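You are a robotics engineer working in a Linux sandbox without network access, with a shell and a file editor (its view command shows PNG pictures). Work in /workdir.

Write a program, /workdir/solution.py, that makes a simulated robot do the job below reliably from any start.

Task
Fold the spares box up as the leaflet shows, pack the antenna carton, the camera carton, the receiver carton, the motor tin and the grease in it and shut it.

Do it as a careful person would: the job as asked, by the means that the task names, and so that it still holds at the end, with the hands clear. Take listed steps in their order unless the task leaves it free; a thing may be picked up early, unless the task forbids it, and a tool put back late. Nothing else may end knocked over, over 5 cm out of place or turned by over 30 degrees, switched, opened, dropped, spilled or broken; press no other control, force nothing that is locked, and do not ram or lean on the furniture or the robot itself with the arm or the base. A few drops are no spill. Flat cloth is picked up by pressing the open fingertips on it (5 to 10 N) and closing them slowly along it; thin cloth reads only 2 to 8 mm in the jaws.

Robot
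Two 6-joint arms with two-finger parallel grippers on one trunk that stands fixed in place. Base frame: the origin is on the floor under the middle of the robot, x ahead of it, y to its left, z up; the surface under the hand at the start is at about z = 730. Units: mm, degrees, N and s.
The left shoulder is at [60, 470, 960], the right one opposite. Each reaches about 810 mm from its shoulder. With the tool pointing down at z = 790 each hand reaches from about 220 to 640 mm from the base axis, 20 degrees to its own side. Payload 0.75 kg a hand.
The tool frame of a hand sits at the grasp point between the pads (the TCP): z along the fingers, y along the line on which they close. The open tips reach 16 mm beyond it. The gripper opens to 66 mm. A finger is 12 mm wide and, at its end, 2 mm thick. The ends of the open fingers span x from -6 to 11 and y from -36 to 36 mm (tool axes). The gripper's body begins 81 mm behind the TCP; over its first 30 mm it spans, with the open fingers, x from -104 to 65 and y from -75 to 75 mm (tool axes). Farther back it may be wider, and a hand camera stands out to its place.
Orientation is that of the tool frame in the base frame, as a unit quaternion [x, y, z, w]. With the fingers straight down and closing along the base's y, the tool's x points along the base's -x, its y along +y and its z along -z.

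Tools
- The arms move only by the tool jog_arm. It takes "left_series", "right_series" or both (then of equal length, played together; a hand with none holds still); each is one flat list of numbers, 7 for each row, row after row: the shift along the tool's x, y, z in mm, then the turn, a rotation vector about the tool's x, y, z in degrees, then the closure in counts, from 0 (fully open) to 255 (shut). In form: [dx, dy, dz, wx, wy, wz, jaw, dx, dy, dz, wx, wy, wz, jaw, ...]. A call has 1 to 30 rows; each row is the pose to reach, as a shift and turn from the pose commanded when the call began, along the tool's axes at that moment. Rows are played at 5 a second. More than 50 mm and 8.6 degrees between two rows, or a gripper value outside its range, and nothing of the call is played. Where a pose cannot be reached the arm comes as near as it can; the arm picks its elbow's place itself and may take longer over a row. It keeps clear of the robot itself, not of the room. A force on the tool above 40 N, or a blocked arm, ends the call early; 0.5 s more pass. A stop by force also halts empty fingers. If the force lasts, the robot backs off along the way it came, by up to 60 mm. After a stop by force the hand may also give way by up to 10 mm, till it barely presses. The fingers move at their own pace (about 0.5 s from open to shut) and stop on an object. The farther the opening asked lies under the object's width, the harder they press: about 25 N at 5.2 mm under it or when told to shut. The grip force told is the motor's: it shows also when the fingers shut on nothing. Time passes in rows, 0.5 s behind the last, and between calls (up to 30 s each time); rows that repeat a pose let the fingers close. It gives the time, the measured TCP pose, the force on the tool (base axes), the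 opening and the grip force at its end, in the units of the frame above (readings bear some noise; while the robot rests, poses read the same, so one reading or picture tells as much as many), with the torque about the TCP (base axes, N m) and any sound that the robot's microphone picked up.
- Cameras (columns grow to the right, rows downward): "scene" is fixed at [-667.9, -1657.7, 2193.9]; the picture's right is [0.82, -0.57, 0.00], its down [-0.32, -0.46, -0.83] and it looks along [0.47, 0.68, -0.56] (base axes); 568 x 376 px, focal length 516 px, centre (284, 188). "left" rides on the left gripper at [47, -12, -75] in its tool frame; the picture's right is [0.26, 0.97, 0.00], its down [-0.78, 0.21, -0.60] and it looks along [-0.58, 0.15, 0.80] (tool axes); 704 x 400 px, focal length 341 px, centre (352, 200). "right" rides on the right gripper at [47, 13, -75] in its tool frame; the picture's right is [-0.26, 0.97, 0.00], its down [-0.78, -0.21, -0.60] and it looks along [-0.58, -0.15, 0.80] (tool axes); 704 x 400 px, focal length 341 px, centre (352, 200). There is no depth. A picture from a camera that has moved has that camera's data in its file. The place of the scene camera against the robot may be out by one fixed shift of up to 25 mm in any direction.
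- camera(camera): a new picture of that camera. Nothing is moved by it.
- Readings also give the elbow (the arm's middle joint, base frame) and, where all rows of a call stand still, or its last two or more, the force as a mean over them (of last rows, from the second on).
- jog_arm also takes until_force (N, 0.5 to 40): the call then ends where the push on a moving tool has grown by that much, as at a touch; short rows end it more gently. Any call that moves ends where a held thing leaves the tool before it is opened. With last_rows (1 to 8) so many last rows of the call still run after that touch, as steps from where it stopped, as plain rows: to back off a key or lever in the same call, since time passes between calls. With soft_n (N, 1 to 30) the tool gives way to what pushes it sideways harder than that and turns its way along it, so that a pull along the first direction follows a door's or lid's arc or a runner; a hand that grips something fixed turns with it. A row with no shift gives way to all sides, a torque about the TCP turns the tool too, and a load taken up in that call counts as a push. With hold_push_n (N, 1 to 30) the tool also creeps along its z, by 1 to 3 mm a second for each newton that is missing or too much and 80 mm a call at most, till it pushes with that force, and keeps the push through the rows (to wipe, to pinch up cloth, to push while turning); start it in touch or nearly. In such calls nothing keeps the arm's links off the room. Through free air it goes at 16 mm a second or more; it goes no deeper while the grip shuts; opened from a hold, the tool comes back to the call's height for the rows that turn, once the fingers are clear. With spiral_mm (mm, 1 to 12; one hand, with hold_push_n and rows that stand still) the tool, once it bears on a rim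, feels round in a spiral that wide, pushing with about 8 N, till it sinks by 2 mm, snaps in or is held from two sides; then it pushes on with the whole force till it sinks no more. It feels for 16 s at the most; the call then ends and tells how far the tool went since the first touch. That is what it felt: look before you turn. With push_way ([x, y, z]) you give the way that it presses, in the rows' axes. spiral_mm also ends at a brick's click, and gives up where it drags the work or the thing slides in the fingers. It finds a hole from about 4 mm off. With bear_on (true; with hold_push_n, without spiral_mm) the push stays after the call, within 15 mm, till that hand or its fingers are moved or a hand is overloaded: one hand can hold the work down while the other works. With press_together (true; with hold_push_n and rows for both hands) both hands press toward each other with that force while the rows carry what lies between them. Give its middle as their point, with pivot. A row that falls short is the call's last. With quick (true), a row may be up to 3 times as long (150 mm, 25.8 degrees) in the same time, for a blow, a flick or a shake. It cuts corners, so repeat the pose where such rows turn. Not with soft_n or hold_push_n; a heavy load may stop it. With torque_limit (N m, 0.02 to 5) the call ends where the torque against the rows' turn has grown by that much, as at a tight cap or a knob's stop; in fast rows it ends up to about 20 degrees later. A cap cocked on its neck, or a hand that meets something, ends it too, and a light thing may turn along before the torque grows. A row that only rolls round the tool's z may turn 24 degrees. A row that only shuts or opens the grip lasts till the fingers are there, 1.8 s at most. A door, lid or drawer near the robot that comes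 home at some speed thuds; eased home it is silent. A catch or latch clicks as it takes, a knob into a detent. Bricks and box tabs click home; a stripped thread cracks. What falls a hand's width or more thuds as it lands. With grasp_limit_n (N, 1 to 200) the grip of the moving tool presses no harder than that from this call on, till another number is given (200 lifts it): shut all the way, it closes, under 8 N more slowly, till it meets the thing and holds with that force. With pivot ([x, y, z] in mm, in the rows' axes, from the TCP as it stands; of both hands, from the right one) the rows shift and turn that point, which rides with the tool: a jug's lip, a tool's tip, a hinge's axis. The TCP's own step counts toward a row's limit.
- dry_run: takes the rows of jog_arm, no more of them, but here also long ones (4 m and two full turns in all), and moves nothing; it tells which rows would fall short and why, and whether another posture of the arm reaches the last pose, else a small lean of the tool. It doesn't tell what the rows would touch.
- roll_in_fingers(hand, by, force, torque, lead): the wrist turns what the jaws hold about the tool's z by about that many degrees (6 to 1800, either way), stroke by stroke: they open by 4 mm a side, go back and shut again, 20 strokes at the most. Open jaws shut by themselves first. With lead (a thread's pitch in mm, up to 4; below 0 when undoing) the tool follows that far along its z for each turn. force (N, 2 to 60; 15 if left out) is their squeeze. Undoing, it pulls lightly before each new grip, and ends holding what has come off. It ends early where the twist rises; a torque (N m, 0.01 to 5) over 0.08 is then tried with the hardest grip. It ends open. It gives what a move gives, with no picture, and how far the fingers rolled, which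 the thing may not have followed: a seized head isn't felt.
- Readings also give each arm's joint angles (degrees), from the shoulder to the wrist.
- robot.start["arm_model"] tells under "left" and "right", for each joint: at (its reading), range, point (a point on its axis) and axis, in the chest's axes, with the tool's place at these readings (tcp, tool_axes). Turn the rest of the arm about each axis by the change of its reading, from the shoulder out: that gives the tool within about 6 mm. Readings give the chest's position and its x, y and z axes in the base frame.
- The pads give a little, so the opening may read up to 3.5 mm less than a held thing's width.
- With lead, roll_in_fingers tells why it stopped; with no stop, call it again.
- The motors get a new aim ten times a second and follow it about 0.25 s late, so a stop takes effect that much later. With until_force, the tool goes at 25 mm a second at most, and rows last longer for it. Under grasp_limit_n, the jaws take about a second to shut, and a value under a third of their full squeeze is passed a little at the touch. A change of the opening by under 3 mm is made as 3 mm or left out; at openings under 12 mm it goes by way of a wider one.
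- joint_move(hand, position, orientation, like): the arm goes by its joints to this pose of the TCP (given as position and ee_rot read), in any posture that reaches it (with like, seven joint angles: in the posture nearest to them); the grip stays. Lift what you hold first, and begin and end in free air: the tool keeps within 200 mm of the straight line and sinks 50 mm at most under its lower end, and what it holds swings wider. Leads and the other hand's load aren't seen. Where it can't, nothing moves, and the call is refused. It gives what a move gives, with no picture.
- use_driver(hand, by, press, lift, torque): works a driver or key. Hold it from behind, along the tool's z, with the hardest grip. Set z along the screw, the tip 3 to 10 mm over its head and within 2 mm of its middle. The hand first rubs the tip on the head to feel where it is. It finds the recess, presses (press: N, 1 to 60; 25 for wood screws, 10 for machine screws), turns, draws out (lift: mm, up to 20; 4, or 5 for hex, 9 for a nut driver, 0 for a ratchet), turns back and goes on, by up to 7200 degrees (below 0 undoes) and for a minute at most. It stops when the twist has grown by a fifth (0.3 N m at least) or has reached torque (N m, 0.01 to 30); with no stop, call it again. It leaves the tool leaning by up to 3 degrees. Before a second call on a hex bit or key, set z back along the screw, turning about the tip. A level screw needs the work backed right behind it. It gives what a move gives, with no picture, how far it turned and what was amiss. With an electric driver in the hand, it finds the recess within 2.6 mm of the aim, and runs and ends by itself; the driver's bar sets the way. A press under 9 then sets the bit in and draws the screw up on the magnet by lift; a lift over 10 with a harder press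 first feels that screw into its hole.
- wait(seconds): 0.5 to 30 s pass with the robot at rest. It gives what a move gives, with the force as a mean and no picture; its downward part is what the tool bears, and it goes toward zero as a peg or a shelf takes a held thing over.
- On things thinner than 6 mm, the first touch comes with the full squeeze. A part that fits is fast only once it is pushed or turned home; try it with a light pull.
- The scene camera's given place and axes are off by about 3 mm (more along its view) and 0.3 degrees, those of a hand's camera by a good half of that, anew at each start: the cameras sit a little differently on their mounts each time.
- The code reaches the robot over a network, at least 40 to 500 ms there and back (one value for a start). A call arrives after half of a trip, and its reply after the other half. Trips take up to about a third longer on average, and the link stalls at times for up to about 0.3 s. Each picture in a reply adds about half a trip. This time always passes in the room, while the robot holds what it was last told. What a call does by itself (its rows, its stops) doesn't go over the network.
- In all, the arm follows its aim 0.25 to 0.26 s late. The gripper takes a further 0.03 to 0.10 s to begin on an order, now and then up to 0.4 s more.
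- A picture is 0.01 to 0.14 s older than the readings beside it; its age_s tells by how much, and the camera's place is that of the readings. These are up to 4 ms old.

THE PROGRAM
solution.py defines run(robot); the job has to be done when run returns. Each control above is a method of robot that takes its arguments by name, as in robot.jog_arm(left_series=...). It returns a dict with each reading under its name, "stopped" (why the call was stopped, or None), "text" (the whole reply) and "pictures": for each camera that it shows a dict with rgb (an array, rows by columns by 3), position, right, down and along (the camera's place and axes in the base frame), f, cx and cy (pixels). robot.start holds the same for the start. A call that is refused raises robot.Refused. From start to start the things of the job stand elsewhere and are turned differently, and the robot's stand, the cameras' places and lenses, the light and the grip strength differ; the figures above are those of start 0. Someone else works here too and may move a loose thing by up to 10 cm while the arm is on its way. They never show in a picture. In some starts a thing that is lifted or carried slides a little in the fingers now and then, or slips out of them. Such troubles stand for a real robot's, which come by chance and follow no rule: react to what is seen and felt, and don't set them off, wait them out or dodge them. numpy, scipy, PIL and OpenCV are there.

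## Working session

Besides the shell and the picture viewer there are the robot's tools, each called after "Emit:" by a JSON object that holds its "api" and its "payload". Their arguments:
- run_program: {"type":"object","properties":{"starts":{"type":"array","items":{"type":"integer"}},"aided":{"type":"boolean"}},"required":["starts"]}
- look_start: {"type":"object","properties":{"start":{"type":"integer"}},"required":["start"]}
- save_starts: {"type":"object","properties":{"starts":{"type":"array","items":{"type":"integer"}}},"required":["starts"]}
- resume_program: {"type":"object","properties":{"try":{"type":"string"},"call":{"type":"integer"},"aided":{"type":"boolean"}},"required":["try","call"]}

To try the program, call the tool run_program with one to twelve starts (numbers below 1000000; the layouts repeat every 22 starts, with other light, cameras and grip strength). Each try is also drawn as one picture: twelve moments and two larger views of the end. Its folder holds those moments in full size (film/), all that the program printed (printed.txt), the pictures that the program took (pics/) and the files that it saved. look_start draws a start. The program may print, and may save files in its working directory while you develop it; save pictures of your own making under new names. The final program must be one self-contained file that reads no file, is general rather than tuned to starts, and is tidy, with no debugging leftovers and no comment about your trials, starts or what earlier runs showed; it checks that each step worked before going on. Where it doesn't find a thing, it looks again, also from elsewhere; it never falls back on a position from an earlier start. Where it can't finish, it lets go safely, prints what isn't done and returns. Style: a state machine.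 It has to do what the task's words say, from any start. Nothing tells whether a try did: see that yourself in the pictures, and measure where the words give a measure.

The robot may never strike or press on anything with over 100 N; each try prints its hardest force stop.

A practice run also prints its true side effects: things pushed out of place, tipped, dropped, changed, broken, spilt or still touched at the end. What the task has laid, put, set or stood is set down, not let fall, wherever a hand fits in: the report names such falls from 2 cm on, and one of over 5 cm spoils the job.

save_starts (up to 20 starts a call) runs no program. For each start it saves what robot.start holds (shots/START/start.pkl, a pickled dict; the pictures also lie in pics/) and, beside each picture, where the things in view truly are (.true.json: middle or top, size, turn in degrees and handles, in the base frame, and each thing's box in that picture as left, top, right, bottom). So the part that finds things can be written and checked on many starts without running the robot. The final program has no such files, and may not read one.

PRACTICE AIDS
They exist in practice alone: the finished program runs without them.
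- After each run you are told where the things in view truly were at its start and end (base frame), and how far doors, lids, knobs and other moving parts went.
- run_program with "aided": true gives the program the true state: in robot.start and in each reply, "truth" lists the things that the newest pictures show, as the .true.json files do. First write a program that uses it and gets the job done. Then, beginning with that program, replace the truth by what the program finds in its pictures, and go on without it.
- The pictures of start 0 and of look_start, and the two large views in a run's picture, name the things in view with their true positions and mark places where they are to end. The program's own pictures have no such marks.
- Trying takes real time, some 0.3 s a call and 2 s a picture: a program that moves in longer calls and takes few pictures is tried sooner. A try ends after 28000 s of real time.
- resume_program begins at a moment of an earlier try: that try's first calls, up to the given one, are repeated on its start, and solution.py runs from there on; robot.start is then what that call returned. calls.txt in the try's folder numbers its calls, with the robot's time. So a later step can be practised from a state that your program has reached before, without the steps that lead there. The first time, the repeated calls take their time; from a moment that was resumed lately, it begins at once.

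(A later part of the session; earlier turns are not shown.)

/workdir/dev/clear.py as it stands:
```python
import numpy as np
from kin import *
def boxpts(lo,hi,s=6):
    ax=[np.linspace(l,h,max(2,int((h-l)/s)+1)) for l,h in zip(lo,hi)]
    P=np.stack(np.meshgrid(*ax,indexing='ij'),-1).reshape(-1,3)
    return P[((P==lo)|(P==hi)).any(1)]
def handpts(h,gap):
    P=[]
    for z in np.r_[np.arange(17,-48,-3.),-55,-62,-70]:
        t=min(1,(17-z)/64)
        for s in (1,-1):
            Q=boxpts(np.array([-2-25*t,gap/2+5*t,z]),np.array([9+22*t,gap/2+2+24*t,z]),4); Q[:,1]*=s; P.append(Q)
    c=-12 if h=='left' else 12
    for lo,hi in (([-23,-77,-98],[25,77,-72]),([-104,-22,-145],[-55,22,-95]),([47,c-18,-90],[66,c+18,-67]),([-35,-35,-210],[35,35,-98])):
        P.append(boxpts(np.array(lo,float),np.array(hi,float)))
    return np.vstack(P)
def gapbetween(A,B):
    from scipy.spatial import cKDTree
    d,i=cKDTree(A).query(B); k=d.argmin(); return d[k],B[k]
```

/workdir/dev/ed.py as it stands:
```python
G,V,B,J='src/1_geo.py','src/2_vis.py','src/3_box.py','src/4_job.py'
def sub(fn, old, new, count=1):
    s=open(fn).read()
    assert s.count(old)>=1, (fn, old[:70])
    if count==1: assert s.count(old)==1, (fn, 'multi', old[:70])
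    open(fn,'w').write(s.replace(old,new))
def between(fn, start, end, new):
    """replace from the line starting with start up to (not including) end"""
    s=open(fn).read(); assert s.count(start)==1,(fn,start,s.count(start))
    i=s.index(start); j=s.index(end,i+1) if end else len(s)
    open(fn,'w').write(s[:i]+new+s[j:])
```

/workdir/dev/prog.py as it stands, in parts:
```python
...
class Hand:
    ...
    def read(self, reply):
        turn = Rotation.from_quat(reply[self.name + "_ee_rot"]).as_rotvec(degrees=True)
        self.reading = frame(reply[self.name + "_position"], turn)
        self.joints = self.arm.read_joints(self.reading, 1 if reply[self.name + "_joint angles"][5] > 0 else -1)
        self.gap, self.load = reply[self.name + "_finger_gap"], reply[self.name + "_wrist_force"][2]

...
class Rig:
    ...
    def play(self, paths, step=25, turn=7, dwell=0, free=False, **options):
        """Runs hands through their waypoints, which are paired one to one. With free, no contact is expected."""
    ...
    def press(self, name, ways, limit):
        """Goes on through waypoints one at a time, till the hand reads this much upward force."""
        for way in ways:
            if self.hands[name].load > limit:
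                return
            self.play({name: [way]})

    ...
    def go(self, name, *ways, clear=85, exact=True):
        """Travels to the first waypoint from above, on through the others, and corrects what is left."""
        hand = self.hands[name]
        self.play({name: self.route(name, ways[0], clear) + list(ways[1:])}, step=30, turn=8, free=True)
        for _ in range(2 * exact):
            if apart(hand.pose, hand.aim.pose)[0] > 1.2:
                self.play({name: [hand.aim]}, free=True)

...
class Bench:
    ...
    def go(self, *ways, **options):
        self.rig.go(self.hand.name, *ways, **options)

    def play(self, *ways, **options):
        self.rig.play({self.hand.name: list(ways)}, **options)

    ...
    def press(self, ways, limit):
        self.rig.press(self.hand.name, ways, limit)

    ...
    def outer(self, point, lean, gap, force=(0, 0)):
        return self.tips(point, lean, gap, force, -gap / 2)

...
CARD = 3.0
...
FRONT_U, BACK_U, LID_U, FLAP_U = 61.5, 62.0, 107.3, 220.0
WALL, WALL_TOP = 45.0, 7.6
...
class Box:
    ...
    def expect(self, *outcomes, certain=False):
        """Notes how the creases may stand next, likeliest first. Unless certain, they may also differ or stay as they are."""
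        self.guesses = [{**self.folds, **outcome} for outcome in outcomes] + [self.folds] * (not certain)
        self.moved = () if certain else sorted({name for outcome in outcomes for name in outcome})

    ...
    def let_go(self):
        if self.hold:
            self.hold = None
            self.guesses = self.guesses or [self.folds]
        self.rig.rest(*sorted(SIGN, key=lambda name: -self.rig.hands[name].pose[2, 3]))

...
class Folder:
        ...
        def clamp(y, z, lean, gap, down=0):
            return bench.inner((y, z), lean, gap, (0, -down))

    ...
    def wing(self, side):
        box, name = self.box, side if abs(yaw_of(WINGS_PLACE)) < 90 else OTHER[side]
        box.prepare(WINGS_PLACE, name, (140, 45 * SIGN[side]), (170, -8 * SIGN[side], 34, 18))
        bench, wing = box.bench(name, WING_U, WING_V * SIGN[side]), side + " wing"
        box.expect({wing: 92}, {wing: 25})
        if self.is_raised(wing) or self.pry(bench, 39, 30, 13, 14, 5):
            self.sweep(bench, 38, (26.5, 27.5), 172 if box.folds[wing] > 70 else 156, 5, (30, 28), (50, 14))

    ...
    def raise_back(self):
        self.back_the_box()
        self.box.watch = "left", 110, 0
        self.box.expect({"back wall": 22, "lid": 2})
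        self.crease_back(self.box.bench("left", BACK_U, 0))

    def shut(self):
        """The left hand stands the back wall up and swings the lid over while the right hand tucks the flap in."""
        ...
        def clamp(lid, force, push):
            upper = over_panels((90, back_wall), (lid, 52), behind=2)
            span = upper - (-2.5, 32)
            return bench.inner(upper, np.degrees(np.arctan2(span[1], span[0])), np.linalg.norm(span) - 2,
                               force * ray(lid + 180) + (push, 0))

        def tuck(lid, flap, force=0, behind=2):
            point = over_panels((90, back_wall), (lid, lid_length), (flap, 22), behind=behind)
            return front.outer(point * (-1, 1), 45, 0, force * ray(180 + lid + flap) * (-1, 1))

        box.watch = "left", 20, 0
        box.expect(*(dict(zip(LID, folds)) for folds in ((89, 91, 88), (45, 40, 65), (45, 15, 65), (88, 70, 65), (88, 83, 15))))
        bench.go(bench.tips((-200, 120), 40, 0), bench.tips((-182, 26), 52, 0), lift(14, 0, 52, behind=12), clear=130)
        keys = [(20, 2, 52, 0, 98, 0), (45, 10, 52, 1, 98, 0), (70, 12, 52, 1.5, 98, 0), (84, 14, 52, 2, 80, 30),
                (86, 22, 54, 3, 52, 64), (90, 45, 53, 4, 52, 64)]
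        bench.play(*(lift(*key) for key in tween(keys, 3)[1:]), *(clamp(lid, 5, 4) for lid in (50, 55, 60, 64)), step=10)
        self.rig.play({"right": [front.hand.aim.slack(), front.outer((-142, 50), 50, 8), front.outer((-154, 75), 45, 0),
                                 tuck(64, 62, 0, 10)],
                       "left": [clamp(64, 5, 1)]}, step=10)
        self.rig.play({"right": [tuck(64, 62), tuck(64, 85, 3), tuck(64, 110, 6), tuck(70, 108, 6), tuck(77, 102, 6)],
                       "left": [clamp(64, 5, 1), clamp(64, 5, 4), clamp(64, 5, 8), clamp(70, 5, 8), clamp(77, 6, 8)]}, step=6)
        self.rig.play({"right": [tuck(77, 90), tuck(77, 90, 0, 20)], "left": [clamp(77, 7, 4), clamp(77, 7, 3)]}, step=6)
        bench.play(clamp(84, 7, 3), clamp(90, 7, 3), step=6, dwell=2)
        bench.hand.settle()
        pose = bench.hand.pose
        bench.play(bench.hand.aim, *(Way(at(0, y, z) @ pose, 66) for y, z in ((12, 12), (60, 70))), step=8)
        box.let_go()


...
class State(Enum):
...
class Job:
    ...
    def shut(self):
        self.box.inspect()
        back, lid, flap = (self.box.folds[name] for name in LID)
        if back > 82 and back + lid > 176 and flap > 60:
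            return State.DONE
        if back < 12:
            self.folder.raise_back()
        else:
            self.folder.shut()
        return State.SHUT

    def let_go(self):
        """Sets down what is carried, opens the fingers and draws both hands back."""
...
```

View /workdir/dev/v.png

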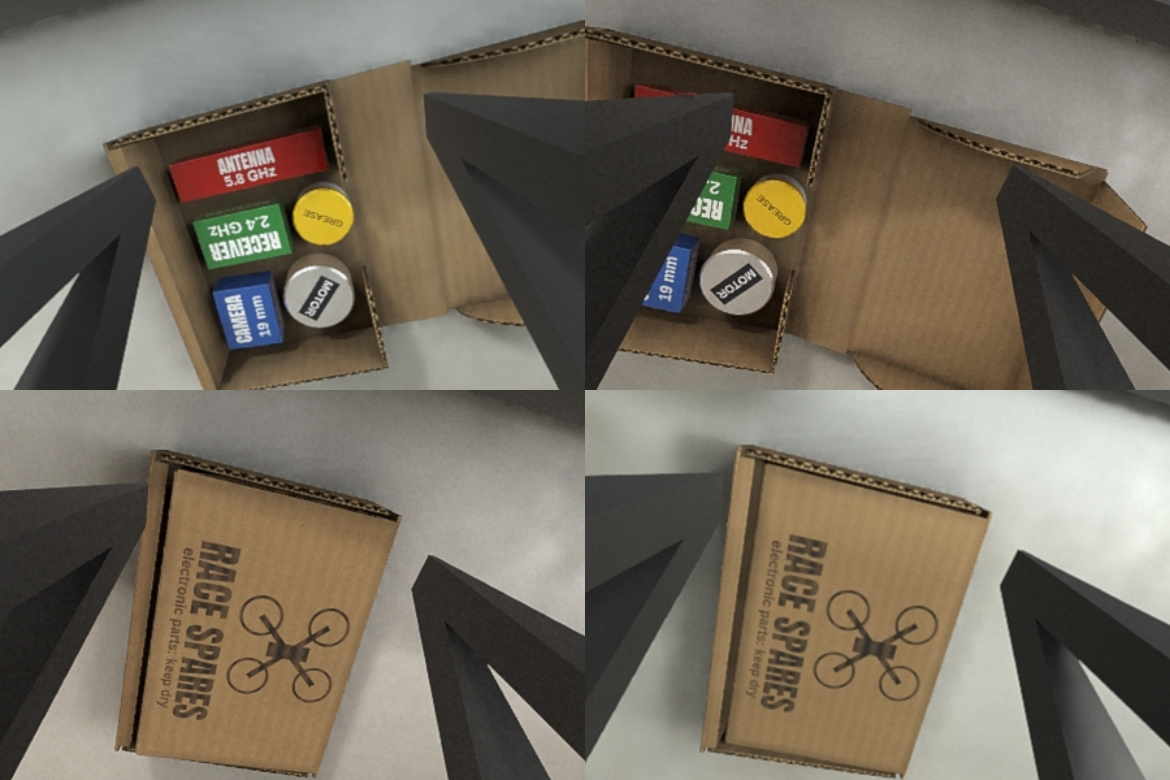

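```bash
cd /workdir && cat > /tmp/e.py <<'E'
import sys; sys.path.insert(0,'/workdir/dev')
from ed import *
sub(B,'172 if box.folds[wing] > 70 else 156','172 if box.folds[wing] > 70 else 160')
sub(B,'bench.play(clamp(84, 7, 3), clamp(90, 7, 3), step=6, dwell=2)','bench.play(clamp(83, 7, 3), step=6, dwell=2)')
sub(B,'((89, 91, 88), (45, 40, 65)','((88, 90, 88), (45, 40, 65)')
s=open(B).read()
s=s.rstrip('\n')+'''

    def seat_lid(self):
        """Presses with one fingertip on the lid and the other on the front wall, so that the lid ends flush with it."""
        bench = self.box.bench("right", -FRONT_U, 0)

        def bridge(above, force=0):
            return bench.outer((5, WALL + CARD + above), 0, 24, (0, -force))

        self.box.let_go()
        self.box.expect({"lid": 180 - self.box.folds["back wall"]})
        bench.go(bridge(35))
        bench.play(bridge(0), step=5)
        bench.press([bridge(0, force) for force in (4, 8, 12)], 15)
        self.box.let_go()
'''
open(B,'w').write(s)
sub(J,'''        if back > 82 and back + lid > 176 and flap > 60:
            return State.DONE
        if back < 12:
            self.folder.raise_back()
        else:
            self.folder.shut()
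        return State.SHUT
''','''        if back > 82 and back + lid > 168 and flap > 60:
            if "lid" in self.felt and back + lid > 177:
                return State.DONE
            self.folder.seat_lid()
            self.felt.add("lid")
        elif back < 12:
            self.folder.raise_back()
        else:
            self.folder.shut()
        return State.SHUT
''')
E
python /tmp/e.py && grep -hE "fit.*LID:" runs/073*/trace.txt | grep -oE "(BW|LID|FLAP):[0-9-]+/[0-9-]+" | paste -sd' ' | cut -c1-900; grep -n "SHUT" runs/073_start149/trace.txt runs/073_start135/trace.txt; cat dev/dry.py | head -70
```

```text
BW:16/0 LID:1/1 BW:87/87 LID:90/95 FLAP:88/84 BW:16/0 LID:1/0 BW:86/87 LID:91/94 FLAP:88/86 BW:14/0 LID:3/1 BW:86/87 LID:91/94 FLAP:88/86 BW:16/0 LID:0/1 BW:87/88 LID:90/96 FLAP:88/84 BW:17/0 LID:1/1 BW:87/87 LID:90/96 FLAP:88/84 BW:15/0 LID:2/1 BW:86/87 LID:91/96 FLAP:88/84 BW:17/17 LID:0/0 BW:86/88 LID:91/95 FLAP:88/85 BW:16/0 LID:2/0 BW:86/87 LID:91/93 FLAP:88/86 BW:16/0 LID:1/0 BW:86/87 LID:91/95 FLAP:88/85 BW:17/-0 LID:1/0 BW:87/88 LID:90/96 FLAP:88/84 BW:16/0 LID:1/0 BW:87/87 LID:91/95 FLAP:88/84 BW:16/0 LID:1/0 BW:86/88 LID:91/96 FLAP:88/84
runs/073_start149/trace.txt:662:== SHUT 0 at call 608
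runs/073_start149/trace.txt:674:== SHUT 1 at call 619
runs/073_start149/trace.txt:689:== SHUT 2 at call 633
runs/073_start135/trace.txt:575:== SHUT 0 at call 527
runs/073_start135/trace.txt:590:== SHUT 1 at call 541
runs/073_start135/trace.txt:604:== SHUT 2 at call 554
import sys,json,pickle,time,numpy as np,cv2
sys.path.insert(0,'/workdir/dev')
import prog as P
from prog import *
from clear import handpts
from scipy.spatial import cKDTree
from functools import lru_cache
@lru_cache(None)
def hp(h,g): return handpts(h,g)[::3]
def armpts(hand):
    ch=hand.arm.links(hand.joints,hand.arm.errors); e,w=ch[2][:3,3],ch[4][:3,3]
    return np.array([e+(w-e)*t for t in np.linspace(0,1,15)])
def things(n):
    T={}
    for c in ('left','right','scene'):
        for t in json.load(open(f'/workdir/shots/{n}/pics/000_{c}.true.json'))['things']: T[t['name']]=t
    return T
import os; SLIP=os.environ.get('SLIP')
EDGE={20:-225,0:-275,3:-275,16:-275,18:-275,21:-275,7:-175}
class Robot:
    class Refused(Exception): pass
def dry(n,verbose=False,until=None):
    T=things(n); robot=Robot(); robot.start=pickle.load(open(f'/workdir/shots/{n}/start.pkl','rb'))
    job=Job(robot); rig=job.rig; box=job.box; stock=job.stock
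    true_box=on_table(*T['spares box']['centre'][:2],T['spares box']['yaw']+90)
    true={s.name:on_table(*T[s.name]['centre'][:2],T[s.name]['yaw']+90*(s is CAMERA)) for s in SPARES if s.name in T}
    worst={}; rows=[0,0,0]
    def where():
        f=sys._getframe(); names=[]
        while f: 
            if f.f_code.co_filename.endswith('prog.py') and f.f_code.co_name not in('run','step','play','send','<genexpr>','<lambda>'): names.append(f.f_code.co_name)
            f=f.f_back
        return '/'.join(names[::-1][:4])
    def note(kind,val,lim,w):
        if val<lim and val<worst.get((kind,w),1e9): worst[(kind,w)]=val
    def check(w,moving):
        pts={h:apply(rig.hands[h].pose,hp(h,int(rig.hands[h].gap/4)*4)) for h in SIGN}
        if np.linalg.norm(rig.hands['left'].pose[:3,3]-rig.hands['right'].pose[:3,3])<420:
            note('hh',cKDTree(pts['left']).query(pts['right'],distance_upper_bound=30)[0].min(),16,w)
            for h in SIGN: note('arm',cKDTree(armpts(rig.hands[h])).query(pts[OTHER[h]])[0].min()-35,16,w)
        for h in moving:
            p=pts[h]; body=p[np.linalg.norm(p-rig.hands[h].pose[:3,3],axis=1)>45]
            note('table',body[:,2].min()-730,10,w)
            note('plate',np.max([p[:,0]-170,p[:,2]-833],0).min(),8,w)
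            note('margin',rig.hands[h].arm.margin(rig.hands[h].joints),6,w)
            low=p[p[:,2]<760]
            for s in SPARES:
                if s.name in true and len(low) and not ('take' in w or 'slide' in w or 'move' in w or 'shut' in w):
                    q=np.abs(apply(inverse(true[s.name]),low)-(0,0,s.size[2]/2))-np.array(s.size)/2
                    note('item',q.max(1).min(),8,w)
            for k,t in T.items():
                if 'tray' in k and 'centre' in t and len(low):
                    q=np.abs(apply(inverse(frame(t['centre'],(0,0,t['yaw']))),low))-np.array(t['size'])/2
                    note('tray',q.max(1).min(),8,w)
    def commands(self,start,ways):
        j=self.arm.solve(start.pose); out=[]
        for way in ways:
            j2=self.arm.solve(way.pose)
            if self.arm.margin(j2)<0.5: raise Trouble(f'{self.name} cannot reach {way.pose[:3,3].round()} {j2.round()} in {where()}')
            note('jump',-np.abs(j2-j).max(),-30,where())
            j=j2; out.append((j,way.gap))
        return out
    Hand.commands=commands
    def send(hands,rs,options):
        w=where(); rows[0]+=len(rs); rows[1]+=1+(len(rs)-1)//30
        for r in rs:
            for hand,(j,g) in zip(hands,r):
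                hand.load=0; hand.joints=j; hand.gap=max(g,6 if 'flatten' in w else 2)
                if stock.in_hand and stock.in_hand[0].hand==hand.name: hand.gap=stock.in_hand[1]-1
            check(w,[h.name for h in hands])
```

```bash
cd /workdir && ls && diff -r src_074 src
```

```text
build.sh
dev
dryall.sh
pics
runs
shots
solution.py
src
src_058
src_059
src_065
src_067
src_072
src_073
src_074
start0
tr.sh
diff -r src_074/3_box.py src/3_box.py
425c425
<             self.sweep(bench, 38, (26.5, 27.5), 172 if box.folds[wing] > 70 else 156, 5, (30, 28), (50, 14))
---
>             self.sweep(bench, 38, (26.5, 27.5), 172 if box.folds[wing] > 70 else 160, 5, (30, 28), (50, 14))
485c485
<         box.expect(*(dict(zip(LID, folds)) for folds in ((89, 91, 88), (45, 40, 65), (45, 15, 65), (88, 70, 65), (88, 83, 15))))
---
>         box.expect(*(dict(zip(LID, folds)) for folds in ((88, 90, 88), (45, 40, 65), (45, 15, 65), (88, 70, 65), (88, 83, 15))))
496c496
<         bench.play(clamp(84, 7, 3), clamp(90, 7, 3), step=6, dwell=2)
---
>         bench.play(clamp(83, 7, 3), step=6, dwell=2)
500a501,514
> 
>     def seat_lid(self):
>         """Presses with one fingertip on the lid and the other on the front wall, so that the lid ends flush with it."""
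>         bench = self.box.bench("right", -FRONT_U, 0)
> 
>         def bridge(above, force=0):
>             return bench.outer((5, WALL + CARD + above), 0, 24, (0, -force))
> 
>         self.box.let_go()
>         self.box.expect({"lid": 180 - self.box.folds["back wall"]})
>         bench.go(bridge(35))
>         bench.play(bridge(0), step=5)
>         bench.press([bridge(0, force) for force in (4, 8, 12)], 15)
>         self.box.let_go()
diff -r src_074/4_job.py src/4_job.py
418,420c418,423
<         if back > 82 and back + lid > 176 and flap > 60:
<             return State.DONE
<         if back < 12:
---
>         if back > 82 and back + lid > 168 and flap > 60:
>             if "lid" in self.felt and back + lid > 177:
>                 return State.DONE
>             self.folder.seat_lid()
>             self.felt.add("lid")
>         elif back < 12:
```

```bash
cd /workdir && cat build.sh dryall.sh && cat dev/dry.py | head -150
```

```text
#!/bin/bash
# usage: build.sh final | build.sh dev ['python dict of harness options']
cd /workdir
cat src/1_geo.py src/2_vis.py src/3_box.py src/4_job.py > dev/prog.py
cp dev/prog.py solution.py
if [ "$1" = dev ]; then
cat >> solution.py <<EOT


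import sys; sys.path.insert(0,'/workdir/dev')
import harness
def run(robot):
    harness.run(robot, globals(), **${2:-{\}})
EOT
fi
python -m pyflakes dev/prog.py 2>/dev/null; python -c "import ast;ast.parse(open('solution.py').read())"; wc -l dev/prog.py
cd /workdir; cat src/1_geo.py src/2_vis.py src/3_box.py src/4_job.py > dev/prog.py; python dev/dry.py 0 1 2 3 4 5 6 7 8 9 10 > /tmp/d1.txt 2>&1 & python dev/dry.py 11 12 13 14 15 16 17 18 19 20 21 > /tmp/d2.txt 2>&1; wait
cat /tmp/d1.txt /tmp/d2.txt | grep -v '^    ' | cut -c1-150 | uniq | awk '/DONE/{printf "%s:%s/%s ",$1,$3,$NF; next}{print}'; echo; cat /tmp/d1.txt /tmp/d2.txt | grep '^    ' | awk '{k=$1" "$3; n[k]++; if(!(k in m)||$2<m[k])m[k]=$2} END{for(k in n)print k,m[k],"x"n[k]}' | sort
import sys,json,pickle,time,numpy as np,cv2
sys.path.insert(0,'/workdir/dev')
import prog as P
from prog import *
from clear import handpts
from scipy.spatial import cKDTree
from functools import lru_cache
@lru_cache(None)
def hp(h,g): return handpts(h,g)[::3]
def armpts(hand):
    ch=hand.arm.links(hand.joints,hand.arm.errors); e,w=ch[2][:3,3],ch[4][:3,3]
    return np.array([e+(w-e)*t for t in np.linspace(0,1,15)])
def things(n):
    T={}
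    for c in ('left','right','scene'):
        for t in json.load(open(f'/workdir/shots/{n}/pics/000_{c}.true.json'))['things']: T[t['name']]=t
    return T
import os; SLIP=os.environ.get('SLIP')
EDGE={20:-225,0:-275,3:-275,16:-275,18:-275,21:-275,7:-175}
class Robot:
    class Refused(Exception): pass
def dry(n,verbose=False,until=None):
    T=things(n); robot=Robot(); robot.start=pickle.load(open(f'/workdir/shots/{n}/start.pkl','rb'))
    job=Job(robot); rig=job.rig; box=job.box; stock=job.stock
    true_box=on_table(*T['spares box']['centre'][:2],T['spares box']['yaw']+90)
    true={s.name:on_table(*T[s.name]['centre'][:2],T[s.name]['yaw']+90*(s is CAMERA)) for s in SPARES if s.name in T}
    worst={}; rows=[0,0,0]
    def where():
        f=sys._getframe(); names=[]
        while f: 
            if f.f_code.co_filename.endswith('prog.py') and f.f_code.co_name not in('run','step','play','send','<genexpr>','<lambda>'): names.append(f.f_code.co_name)
            f=f.f_back
        return '/'.join(names[::-1][:4])
    def note(kind,val,lim,w):
        if val<lim and val<worst.get((kind,w),1e9): worst[(kind,w)]=val
    def check(w,moving):
        pts={h:apply(rig.hands[h].pose,hp(h,int(rig.hands[h].gap/4)*4)) for h in SIGN}
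        if np.linalg.norm(rig.hands['left'].pose[:3,3]-rig.hands['right'].pose[:3,3])<420:
            note('hh',cKDTree(pts['left']).query(pts['right'],distance_upper_bound=30)[0].min(),16,w)
            for h in SIGN: note('arm',cKDTree(armpts(rig.hands[h])).query(pts[OTHER[h]])[0].min()-35,16,w)
        for h in moving:
            p=pts[h]; body=p[np.linalg.norm(p-rig.hands[h].pose[:3,3],axis=1)>45]
            note('table',body[:,2].min()-730,10,w)
            note('plate',np.max([p[:,0]-170,p[:,2]-833],0).min(),8,w)
            note('margin',rig.hands[h].arm.margin(rig.hands[h].joints),6,w)
            low=p[p[:,2]<760]
            for s in SPARES:
                if s.name in true and len(low) and not ('take' in w or 'slide' in w or 'move' in w or 'shut' in w):
                    q=np.abs(apply(inverse(true[s.name]),low)-(0,0,s.size[2]/2))-np.array(s.size)/2
                    note('item',q.max(1).min(),8,w)
            for k,t in T.items():
                if 'tray' in k and 'centre' in t and len(low):
                    q=np.abs(apply(inverse(frame(t['centre'],(0,0,t['yaw']))),low))-np.array(t['size'])/2
                    note('tray',q.max(1).min(),8,w)
    def commands(self,start,ways):
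        j=self.arm.solve(start.pose); out=[]
        for way in ways:
            j2=self.arm.solve(way.pose)
            if self.arm.margin(j2)<0.5: raise Trouble(f'{self.name} cannot reach {way.pose[:3,3].round()} {j2.round()} in {where()}')
            note('jump',-np.abs(j2-j).max(),-30,where())
            j=j2; out.append((j,way.gap))
        return out
    Hand.commands=commands
    def send(hands,rs,options):
        w=where(); rows[0]+=len(rs); rows[1]+=1+(len(rs)-1)//30
        for r in rs:
            for hand,(j,g) in zip(hands,r):
                hand.load=0; hand.joints=j; hand.gap=max(g,6 if 'flatten' in w else 2)
                if stock.in_hand and stock.in_hand[0].hand==hand.name: hand.gap=stock.in_hand[1]-1
            check(w,[h.name for h in hands])
        if 'lock_hem' in w: rig.heard='click'
    rig.send=send
    def swing(name,pose):
        h=rig.hands[name]; h.joints=h.arm.solve(pose); h.settle(); h.sent_is_known=True
    rig.swing=swing
    class Pic:
        def plan(s,img,c,half,cell,z):
            y=c[1]+np.arange(-half,half+1)*cell; return np.tile((y<EDGE.get(n,-325)+10).astype(int),(2*half+1,1))
    P.clutter=lambda p: None
    def take(name):
        rows[2]+=1; p=Pic(); h=rig.hands[name]; p.camera=h.pose@job.cameras.mounts[name]; p.centre=np.array([352,200]); return p
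    job.cameras.take=take
    P.search=lambda *a: true_box
    P.align=lambda *a: Fit(true_box,{},None,200,1.0)
    P.calibrate=lambda arms,s,pose: (true_box,0)
    P.measure=lambda pic,pose,guesses,moved: Measured(1.0,pose,guesses[0],pic)
    def spot(pic,spare):
        q=apply(inverse(pic.camera),true[spare.name][:3,3]); return true[spare.name] if q[2]>0 and abs(q[0]/q[2])<0.95 and abs(q[1]/q[2])<0.53 else None
    stock.spot=spot
    def bare(pics,centre,half,cell):
        st=np.arange(-half,half+1)*cell; x,y=np.meshgrid(centre[0]+st,centre[1]+st,indexing='ij'); ok=(x>260)&(x<720)&(np.abs(y)<560)
        pts=np.stack([x,y,x*0+730],-1)
        for k,t in T.items():
            if 'centre' in t and 'size' in t and 'spares box' not in k:
                q=np.abs(apply(inverse(on_table(*t['centre'][:2],t['yaw'])),pts))[...,:2]-np.array(t['size'][:2])/2
                ok&=q.max(-1)>8
        ok&=~((x<450)&(y<-275)&(y>-450)); ok&=~(x>610)|(y<-200)
        return ok.astype(np.uint8)
    P.bare_table=bare
    move0=stock.move; locate0=stock.locate; pend=[]
    def move(spare,goal,exact):
        pend.append((spare,goal,exact)); move0(spare,goal,exact); true[spare.name]=last['end']
    plan0=stock.plan; last={}
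    def plan(spare,goal,exact):
        t=time.time(); r=plan0(spare,goal,exact); last['end']=r[0][-1]@inverse(r[0][0])@stock.places[spare]; last['t']=time.time()-t; last['r']=r; return r
    def locate(spare):
        if pend and stock.places.get(spare) is pend[-1][1]:
            g=last['r'][0]
            if verbose: print(f'   {spare.name:16}',true[spare.name][:2,3].round(),'->',last['end'][:2,3].round(),'tool z',g[0][:3,2].round(2),'yaw',round(yaw_of(g[0]@DOWN)),round(yaw_of(g[-1]@DOWN)),f"{last['t']:.1f}s")
            true[spare.name]=last['end']
        locate0(spare)
    stock.move,stock.locate,stock.plan=move,locate,plan
    while job.state not in (State.DONE,until) and sum(job.troubles.values())<3 and max(job.visits.values(),default=0)<18:
        job.step()
        if job.state is State.SHUT and not job.visits[State.SHUT]:
            for s in SPARES:
                keep=true[s.name]; true[s.name]=stock.places[s]=keep@at(0,10*np.sign(s.slot[1]),0)
                try: stock.slide(s)
                except Trouble as e: print('SLIDE',n,s.name,e)
                true[s.name]=stock.places[s]=keep; box.let_go(); box.inspect()
        if job.state is State.SHUT and not job.visits[State.SHUT] and SLIP:
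            for s in SPARES:
                keep=true[s.name]; t0=time.time()
                try: stock.park(s)
                except Trouble as e: print('PARK',n,s.name,e)
                note('parktime',-(time.time()-t0),-8,s.name)
                true[s.name]=stock.places[s]=keep
    print(n,job.state.name,dict((k.name,v) for k,v in job.visits.items()) if verbose else job.visits[State.CLEAR],'rows,calls,pics',rows,'time',round(rows[0]*0.2+rows[1]*1.0+rows[2]*1))
    for (k,w),v in worst.items(): print(f'    {k} {v:.0f} {w}')
if __name__=='__main__':
    for n in sys.argv[1:]: dry(int(n),len(sys.argv)==2)
```

```bash
cd /workdir && sed -n 395,520p src/3_box.py; echo -----; sed -n 290,470p src/4_job.py
```

```text
        for _ in range(2):
            # Rocking the hand one way lifts the tabs over the base, rocking it back sets them into the slots.
            bench.insist(clamp(27, 8, -4, 30), clamp(27, 7, -7, 30), step=4, grasp_limit_n=200)
            squeeze = ((22, -7, 22), (16, -5, 14), (10, -3, 6), (6, -1, 0), (6, 1, 0), (5, -1, 0), (5, -4, 0))
            for y, lean, gap in squeeze:
                bench.insist(clamp(y, 7, lean, gap, 2), dwell=1)
            bench.insist(clamp(5, 7, -2, 0), dwell=3, grasp_limit_n=9)
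            bench.insist(*[clamp(5, 7, -2, 0, 18)] * 3, clamp(5, 7, -2, 0))
            if "click" in self.rig.heard:
                break
        bench.play(*[clamp(16, 8, 2, 24)] * 2, clamp(16, 62, 2, 24), step=8, grasp_limit_n=200)
        for y in (7, 10.5):
            bench.play(*[clamp(y, 62, 0, 0)] * 2, clamp(y, 53, 0, 0), step=5)
            bench.play(clamp(y, 49, 0, 0), *[clamp(y, 49, 0, 0, 18)] * 2, clamp(y, 50, 0, 0), clamp(y, 66, 0, 0), step=5)
        return "click" in self.rig.heard

    def flap(self):
        box = self.box
        box.prepare(ENDS_PLACE, "left", (275, 0), (172, 0, 41, 17))
        bench = box.bench("left", FLAP_U, 0)
        box.expect({"flap": 62}, {"flap": 20})
        if self.is_raised("flap") or self.pry(bench, 37, 24, 13, 15, 6):
            self.sweep(bench, 37, (26.5, 26.5), 125, 7, (33, 45), (0, 0))

    def wing(self, side):
        box, name = self.box, side if abs(yaw_of(WINGS_PLACE)) < 90 else OTHER[side]
        box.prepare(WINGS_PLACE, name, (140, 45 * SIGN[side]), (170, -8 * SIGN[side], 34, 18))
        bench, wing = box.bench(name, WING_U, WING_V * SIGN[side]), side + " wing"
        box.expect({wing: 92}, {wing: 25})
        if self.is_raised(wing) or self.pry(bench, 39, 30, 13, 14, 5):
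            self.sweep(bench, 38, (26.5, 27.5), 172 if box.folds[wing] > 70 else 160, 5, (30, 28), (50, 14))

    def back_the_box(self):
        """Sets the right fingertips on the front wall's upper edge, so that the box cannot slide away from its lid."""
        box = self.box
        if box.hold == "front" and box.is_at(PACKING_PLACE, 2.5):
            return
        box.bring(PACKING_PLACE)
        box.let_go()
        box.inspect()
        box.let_go()
        stop, box.hold = box.bench("right", -FRONT_U - CARD / 2, 0), "front"
        stop.go(stop.tips((-20, 90), 52, 8), stop.tips((-5, 54), 52, 8))
        stop.play(stop.tips((2.5, 45), 52, 8), stop.tips((2.5, 45), 52, 8, (1, -5)), step=4)
        stop.press([stop.tips((2.5, 45), 52, 8, (1, -force)) for force in (9, 13)], 18)

    def crease_back(self, bench):
        """Pulls the lid up by its flap, which bends the back wall's crease and leaves room for a finger."""
        flap = self.box.folds["flap"]

        def pinch(back, gap=0, along=13, bend=0, pull=0):
            point = over_panels((back, FLAP_U - BACK_U), (flap - bend, along))
            return bench.tips(point, 90 - back - flap + bend, gap, pull * (ray(back) + ray(back + 90) / 2))

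        bench.go(pinch(0, 34, 75), pinch(0, 34, 45))
        bench.play(pinch(0, 34), *[pinch(0)] * 4, step=10)
        rest = 24 * (bench.hand.gap > 1)
        if rest:
            bench.play(*(pinch(56 * share, bend=7 * share, pull=4) for share in np.linspace(0, 1, 13)[1:]), step=15)
            bench.play(*(pinch(back) for back in np.linspace(46, rest, 4)), step=15)
        bench.play(*[pinch(rest, 24)] * 2, pinch(rest, 24, 60), step=15)

    def raise_back(self):
        self.back_the_box()
        self.box.watch = "left", 110, 0
        self.box.expect({"back wall": 22, "lid": 2})
        self.crease_back(self.box.bench("left", BACK_U, 0))

    def shut(self):
        """The left hand stands the back wall up and swings the lid over while the right hand tucks the flap in."""
        box = self.box
        self.back_the_box()
        bench, front = box.bench("left", BACK_U, 0), box.bench("right", BACK_U, 0)
        back_wall, lid_length = LID_U - BACK_U, FLAP_U - LID_U

        def lift(back, lid, lean, force=0, along=98, gap=0, behind=2):
            point = over_panels((back, back_wall), (lid, along + 16), behind=behind) - 16 * ray(max(back + lid, 113 - lean))
            return bench.inner(point, lean, gap, force * ray(back + lid + 90))

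        def clamp(lid, force, push):
            upper = over_panels((90, back_wall), (lid, 52), behind=2)
            span = upper - (-2.5, 32)
            return bench.inner(upper, np.degrees(np.arctan2(span[1], span[0])), np.linalg.norm(span) - 2,
                               force * ray(lid + 180) + (push, 0))

        def tuck(lid, flap, force=0, behind=2):
            point = over_panels((90, back_wall), (lid, lid_length), (flap, 22), behind=behind)
            return front.outer(point * (-1, 1), 45, 0, force * ray(180 + lid + flap) * (-1, 1))

        box.watch = "left", 20, 0
        box.expect(*(dict(zip(LID, folds)) for folds in ((88, 90, 88), (45, 40, 65), (45, 15, 65), (88, 70, 65), (88, 83, 15))))
        bench.go(bench.tips((-200, 120), 40, 0), bench.tips((-182, 26), 52, 0), lift(14, 0, 52, behind=12), clear=130)
        keys = [(20, 2, 52, 0, 98, 0), (45, 10, 52, 1, 98, 0), (70, 12, 52, 1.5, 98, 0), (84, 14, 52, 2, 80, 30),
                (86, 22, 54, 3, 52, 64), (90, 45, 53, 4, 52, 64)]
        bench.play(*(lift(*key) for key in tween(keys, 3)[1:]), *(clamp(lid, 5, 4) for lid in (50, 55, 60, 64)), step=10)
        self.rig.play({"right": [front.hand.aim.slack(), front.outer((-142, 50), 50, 8), front.outer((-154, 75), 45, 0),
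                                 tuck(64, 62, 0, 10)],
                       "left": [clamp(64, 5, 1)]}, step=10)
        self.rig.play({"right": [tuck(64, 62), tuck(64, 85, 3), tuck(64, 110, 6), tuck(70, 108, 6), tuck(77, 102, 6)],
                       "left": [clamp(64, 5, 1), clamp(64, 5, 4), clamp(64, 5, 8), clamp(70, 5, 8), clamp(77, 6, 8)]}, step=6)
        self.rig.play({"right": [tuck(77, 90), tuck(77, 90, 0, 20)], "left": [clamp(77, 7, 4), clamp(77, 7, 3)]}, step=6)
        bench.play(clamp(83, 7, 3), step=6, dwell=2)
        bench.hand.settle()
        pose = bench.hand.pose
        bench.play(bench.hand.aim, *(Way(at(0, y, z) @ pose, 66) for y, z in ((12, 12), (60, 70))), step=8)
        box.let_go()

    def seat_lid(self):
        """Presses with one fingertip on the lid and the other on the front wall, so that the lid ends flush with it."""
        bench = self.box.bench("right", -FRONT_U, 0)

        def bridge(above, force=0):
            return bench.outer((5, WALL + CARD + above), 0, 24, (0, -force))

        self.box.let_go()
        self.box.expect({"lid": 180 - self.box.folds["back wall"]})
        bench.go(bridge(35))
        bench.play(bridge(0), step=5)
        bench.press([bridge(0, force) for force in (4, 8, 12)], 15)
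        self.box.let_go()
-----
                if pose is None:
                    self.locate(spare)
                else:
                    self.places[spare] = pose


# ------------------------------------------------------------------------------------------------------- the job

class State(Enum):
    CALIBRATE = "find the flat box"
    CLEAR = "make room for folding"
    SIDES = "fold the sides up"
    EARS = "fold the ears in"
    HEM = "fold and lock the front wall"
    FLAP = "crease the lid's flap"
    WINGS = "crease the lid's wings"
    PACK = "pack the spares"
    SHUT = "shut the lid"
    DONE = "done"


class Job:
    """The state machine. A visit to a state checks what has been reached, then does one action or moves on."""

    VISITS, TROUBLES = 24, 7

    def __init__(self, robot):
        self.rig = Rig(robot)
        self.cameras = Cameras(self.rig)
        self.box = Box(self.rig, self.cameras)
        self.folder = Folder(self.rig, self.box)
        self.stock = Stock(self.rig, self.cameras, self.box)
        self.state, self.visits, self.troubles, self.felt = State.CALIBRATE, Counter(), Counter(), set()

    def calibrate(self):
        for name, hand in self.rig.hands.items():
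            hand.arm.errors = Arm.PERFECT
            self.rig.swing(name, at(330, 300 * SIGN[name], 1000) @ DOWN)
        self.box.calibrate()
        return State.CLEAR

    def clear(self):
        stock = self.stock
        if stock.bare is None or len(stock.places) < len(SPARES):
            stock.survey()
        if stock.astray:
            stock.retrieve()
        in_the_way = [spare for spare in SPARES if stock.is_in_the_way(spare)]
        if not in_the_way:
            self.box.expect()
            self.rig.rest("right")
            return State.SIDES
        stock.park(max(in_the_way, key=lambda spare: (spare.hand, spare.size[0])))
        return State.CLEAR

    def sides(self):
        self.box.inspect()
        for name in ("right", "left"):
            if self.box.folds[name + " side"] < 76:
                self.folder.side(name)
                return State.SIDES
        return State.EARS

    def ears(self):
        self.box.inspect()
        for name in ("left", "right"):
            if self.box.folds[name + " back ear"] < 55:
                self.folder.ear(name, "back")
            elif name + " back ear" not in self.felt:
                if self.folder.flatten_back_ear(name):
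                    self.felt.add(name + " back ear")
            elif self.box.folds[name + " front ear"] < 55:
                self.folder.ear(name, "front")
            else:
                continue
            return State.EARS
        return State.HEM

    def hem(self):
        self.box.inspect()
        front, top, inner = (self.box.folds[name] for name in HEM)
        if "tabs" in self.felt and front > 80:
            return State.FLAP
        if top + inner > 25:
            if self.folder.lock_hem():
                self.felt.add("tabs")
        elif front > 30:
            self.folder.crease_wall_top()
        else:
            self.folder.raise_front()
        return State.HEM

    def flap(self):
        self.box.inspect()
        if self.box.folds["flap"] > 48:
            return State.WINGS
        self.folder.flap()
        return State.FLAP

    def wings(self):
        self.box.inspect()
        for side in SIGN:
            if self.box.folds[side + " wing"] < 87:
                self.folder.wing(side)
                return State.WINGS
        return State.PACK

    def pack(self):
        box, stock = self.box, self.stock
        if box.hold or not box.is_at(PACKING_PLACE, 2.5):
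            box.let_go()
            box.watch = "left", 30, 0
            box.bring(PACKING_PLACE)
        box.inspect()
        if stock.astray:
            box.expect()
            stock.retrieve(make_room=not box.is_at(PACKING_PLACE, 2.5))
            return State.PACK
        stock.review()
        for spare in SPARES:
            if not stock.is_packed(spare):
                stock.pack(spare)
                return State.PACK
        return State.SHUT

    def shut(self):
        self.box.inspect()
        back, lid, flap = (self.box.folds[name] for name in LID)
        if back > 82 and back + lid > 168 and flap > 60:
            if "lid" in self.felt and back + lid > 177:
                return State.DONE
            self.folder.seat_lid()
            self.felt.add("lid")
        elif back < 12:
            self.folder.raise_back()
        else:
            self.folder.shut()
        return State.SHUT

    def let_go(self):
        """Sets down what is carried, opens the fingers and draws both hands back."""
        if self.stock.in_hand:
            self.stock.put_back()
        for name, hand in self.rig.hands.items():
            hand.settle()
            if hand.pose[2, 3] < TABLE + 130:
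                gap = max(hand.gap, 20) if hand.gap > 1 else 0
                ways = [Way(hand.arm.within_reach(hand.pose @ at(0, 0, -back)), gap) for back in (0, 0, 0, 45)]
                self.rig.play({name: ways}, step=12, grasp_limit_n=200)
        self.box.let_go()

    def step(self):
        """One visit to the present state."""
        self.visits[self.state] += 1
        try:
            self.state = getattr(self, self.state.name.lower())()
        except Trouble as trouble:
            print(f"Trouble while trying to {self.state.value}: {trouble}")
            self.troubles[self.state] += 1
            self.recover()

    def recover(self):
        for _ in range(3):
            try:
                return self.let_go()
            except Trouble as trouble:
                print(f"Trouble while letting go: {trouble}")
        return None

    def run(self):
        while self.state is not State.DONE:
            if self.visits[self.state] >= self.VISITS or self.troubles[self.state] >= self.TROUBLES:
                states = list(State)
                print("Not done: " + "; ".join(state.value for state in states[states.index(self.state):-1]))
                break
            self.step()
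        else:
            print("The box is folded, packed and shut.")
        self.recover()
```

```bash
cd /workdir && sed -i 's/if "lid" in self.felt and back + lid > 177:/if "lid" in self.felt and back + lid > 175:/' src/4_job.py && cp solution.py /workdir/dev/solution_074_final.py && ./build.sh dev "dict(visits=24,troubles=7)" && ./dryall.sh; ls runs | tail -30; grep -n "STATE" runs/073_start149/trace.txt | tail -5
```

```text
1871 dev/prog.py
0:4/1468 1:5/1485 2:5/1505 3:3/1451 4:5/1518 5:3/1453 6:5/1513 7:4/1466 8:6/1512 9:4/1488 10:4/1468 11:5/1515 12:5/1503 13:6/1504 14:5/1474 15:5/1506 16:4/1461 17:5/1492 18:5/1502 19:4/1475 20:4/1487 21:5/1494 
hh ears/ear 11 x22
hh ears/flatten_back_ear 12 x22
hh hem/lock_hem/insist/insist 9 x22
hh wings/wing/pry/go 16 x1
margin calibrate/calibrate/look 3 x1
margin clear/park/move 4 x6
margin clear/park/move/lower 4 x3
margin clear/park/move/take 4 x8
margin pack/pack/move/take 6 x2
table shut/shut/go/go 7 x22
072_start119
072_start120
072_start121
072_start122
072_start125
072_start126
073_start120
073_start126
073_start132
073_start134
073_start135
073_start145
073_start146
073_start149
073_start150
073_start151
073_start152
073_start153
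074_start200
074_start201
074_start202
074_start203
074_start204
074_start205
074_start206
074_start207
074_start208
074_start209
074_start210
074_start211
```

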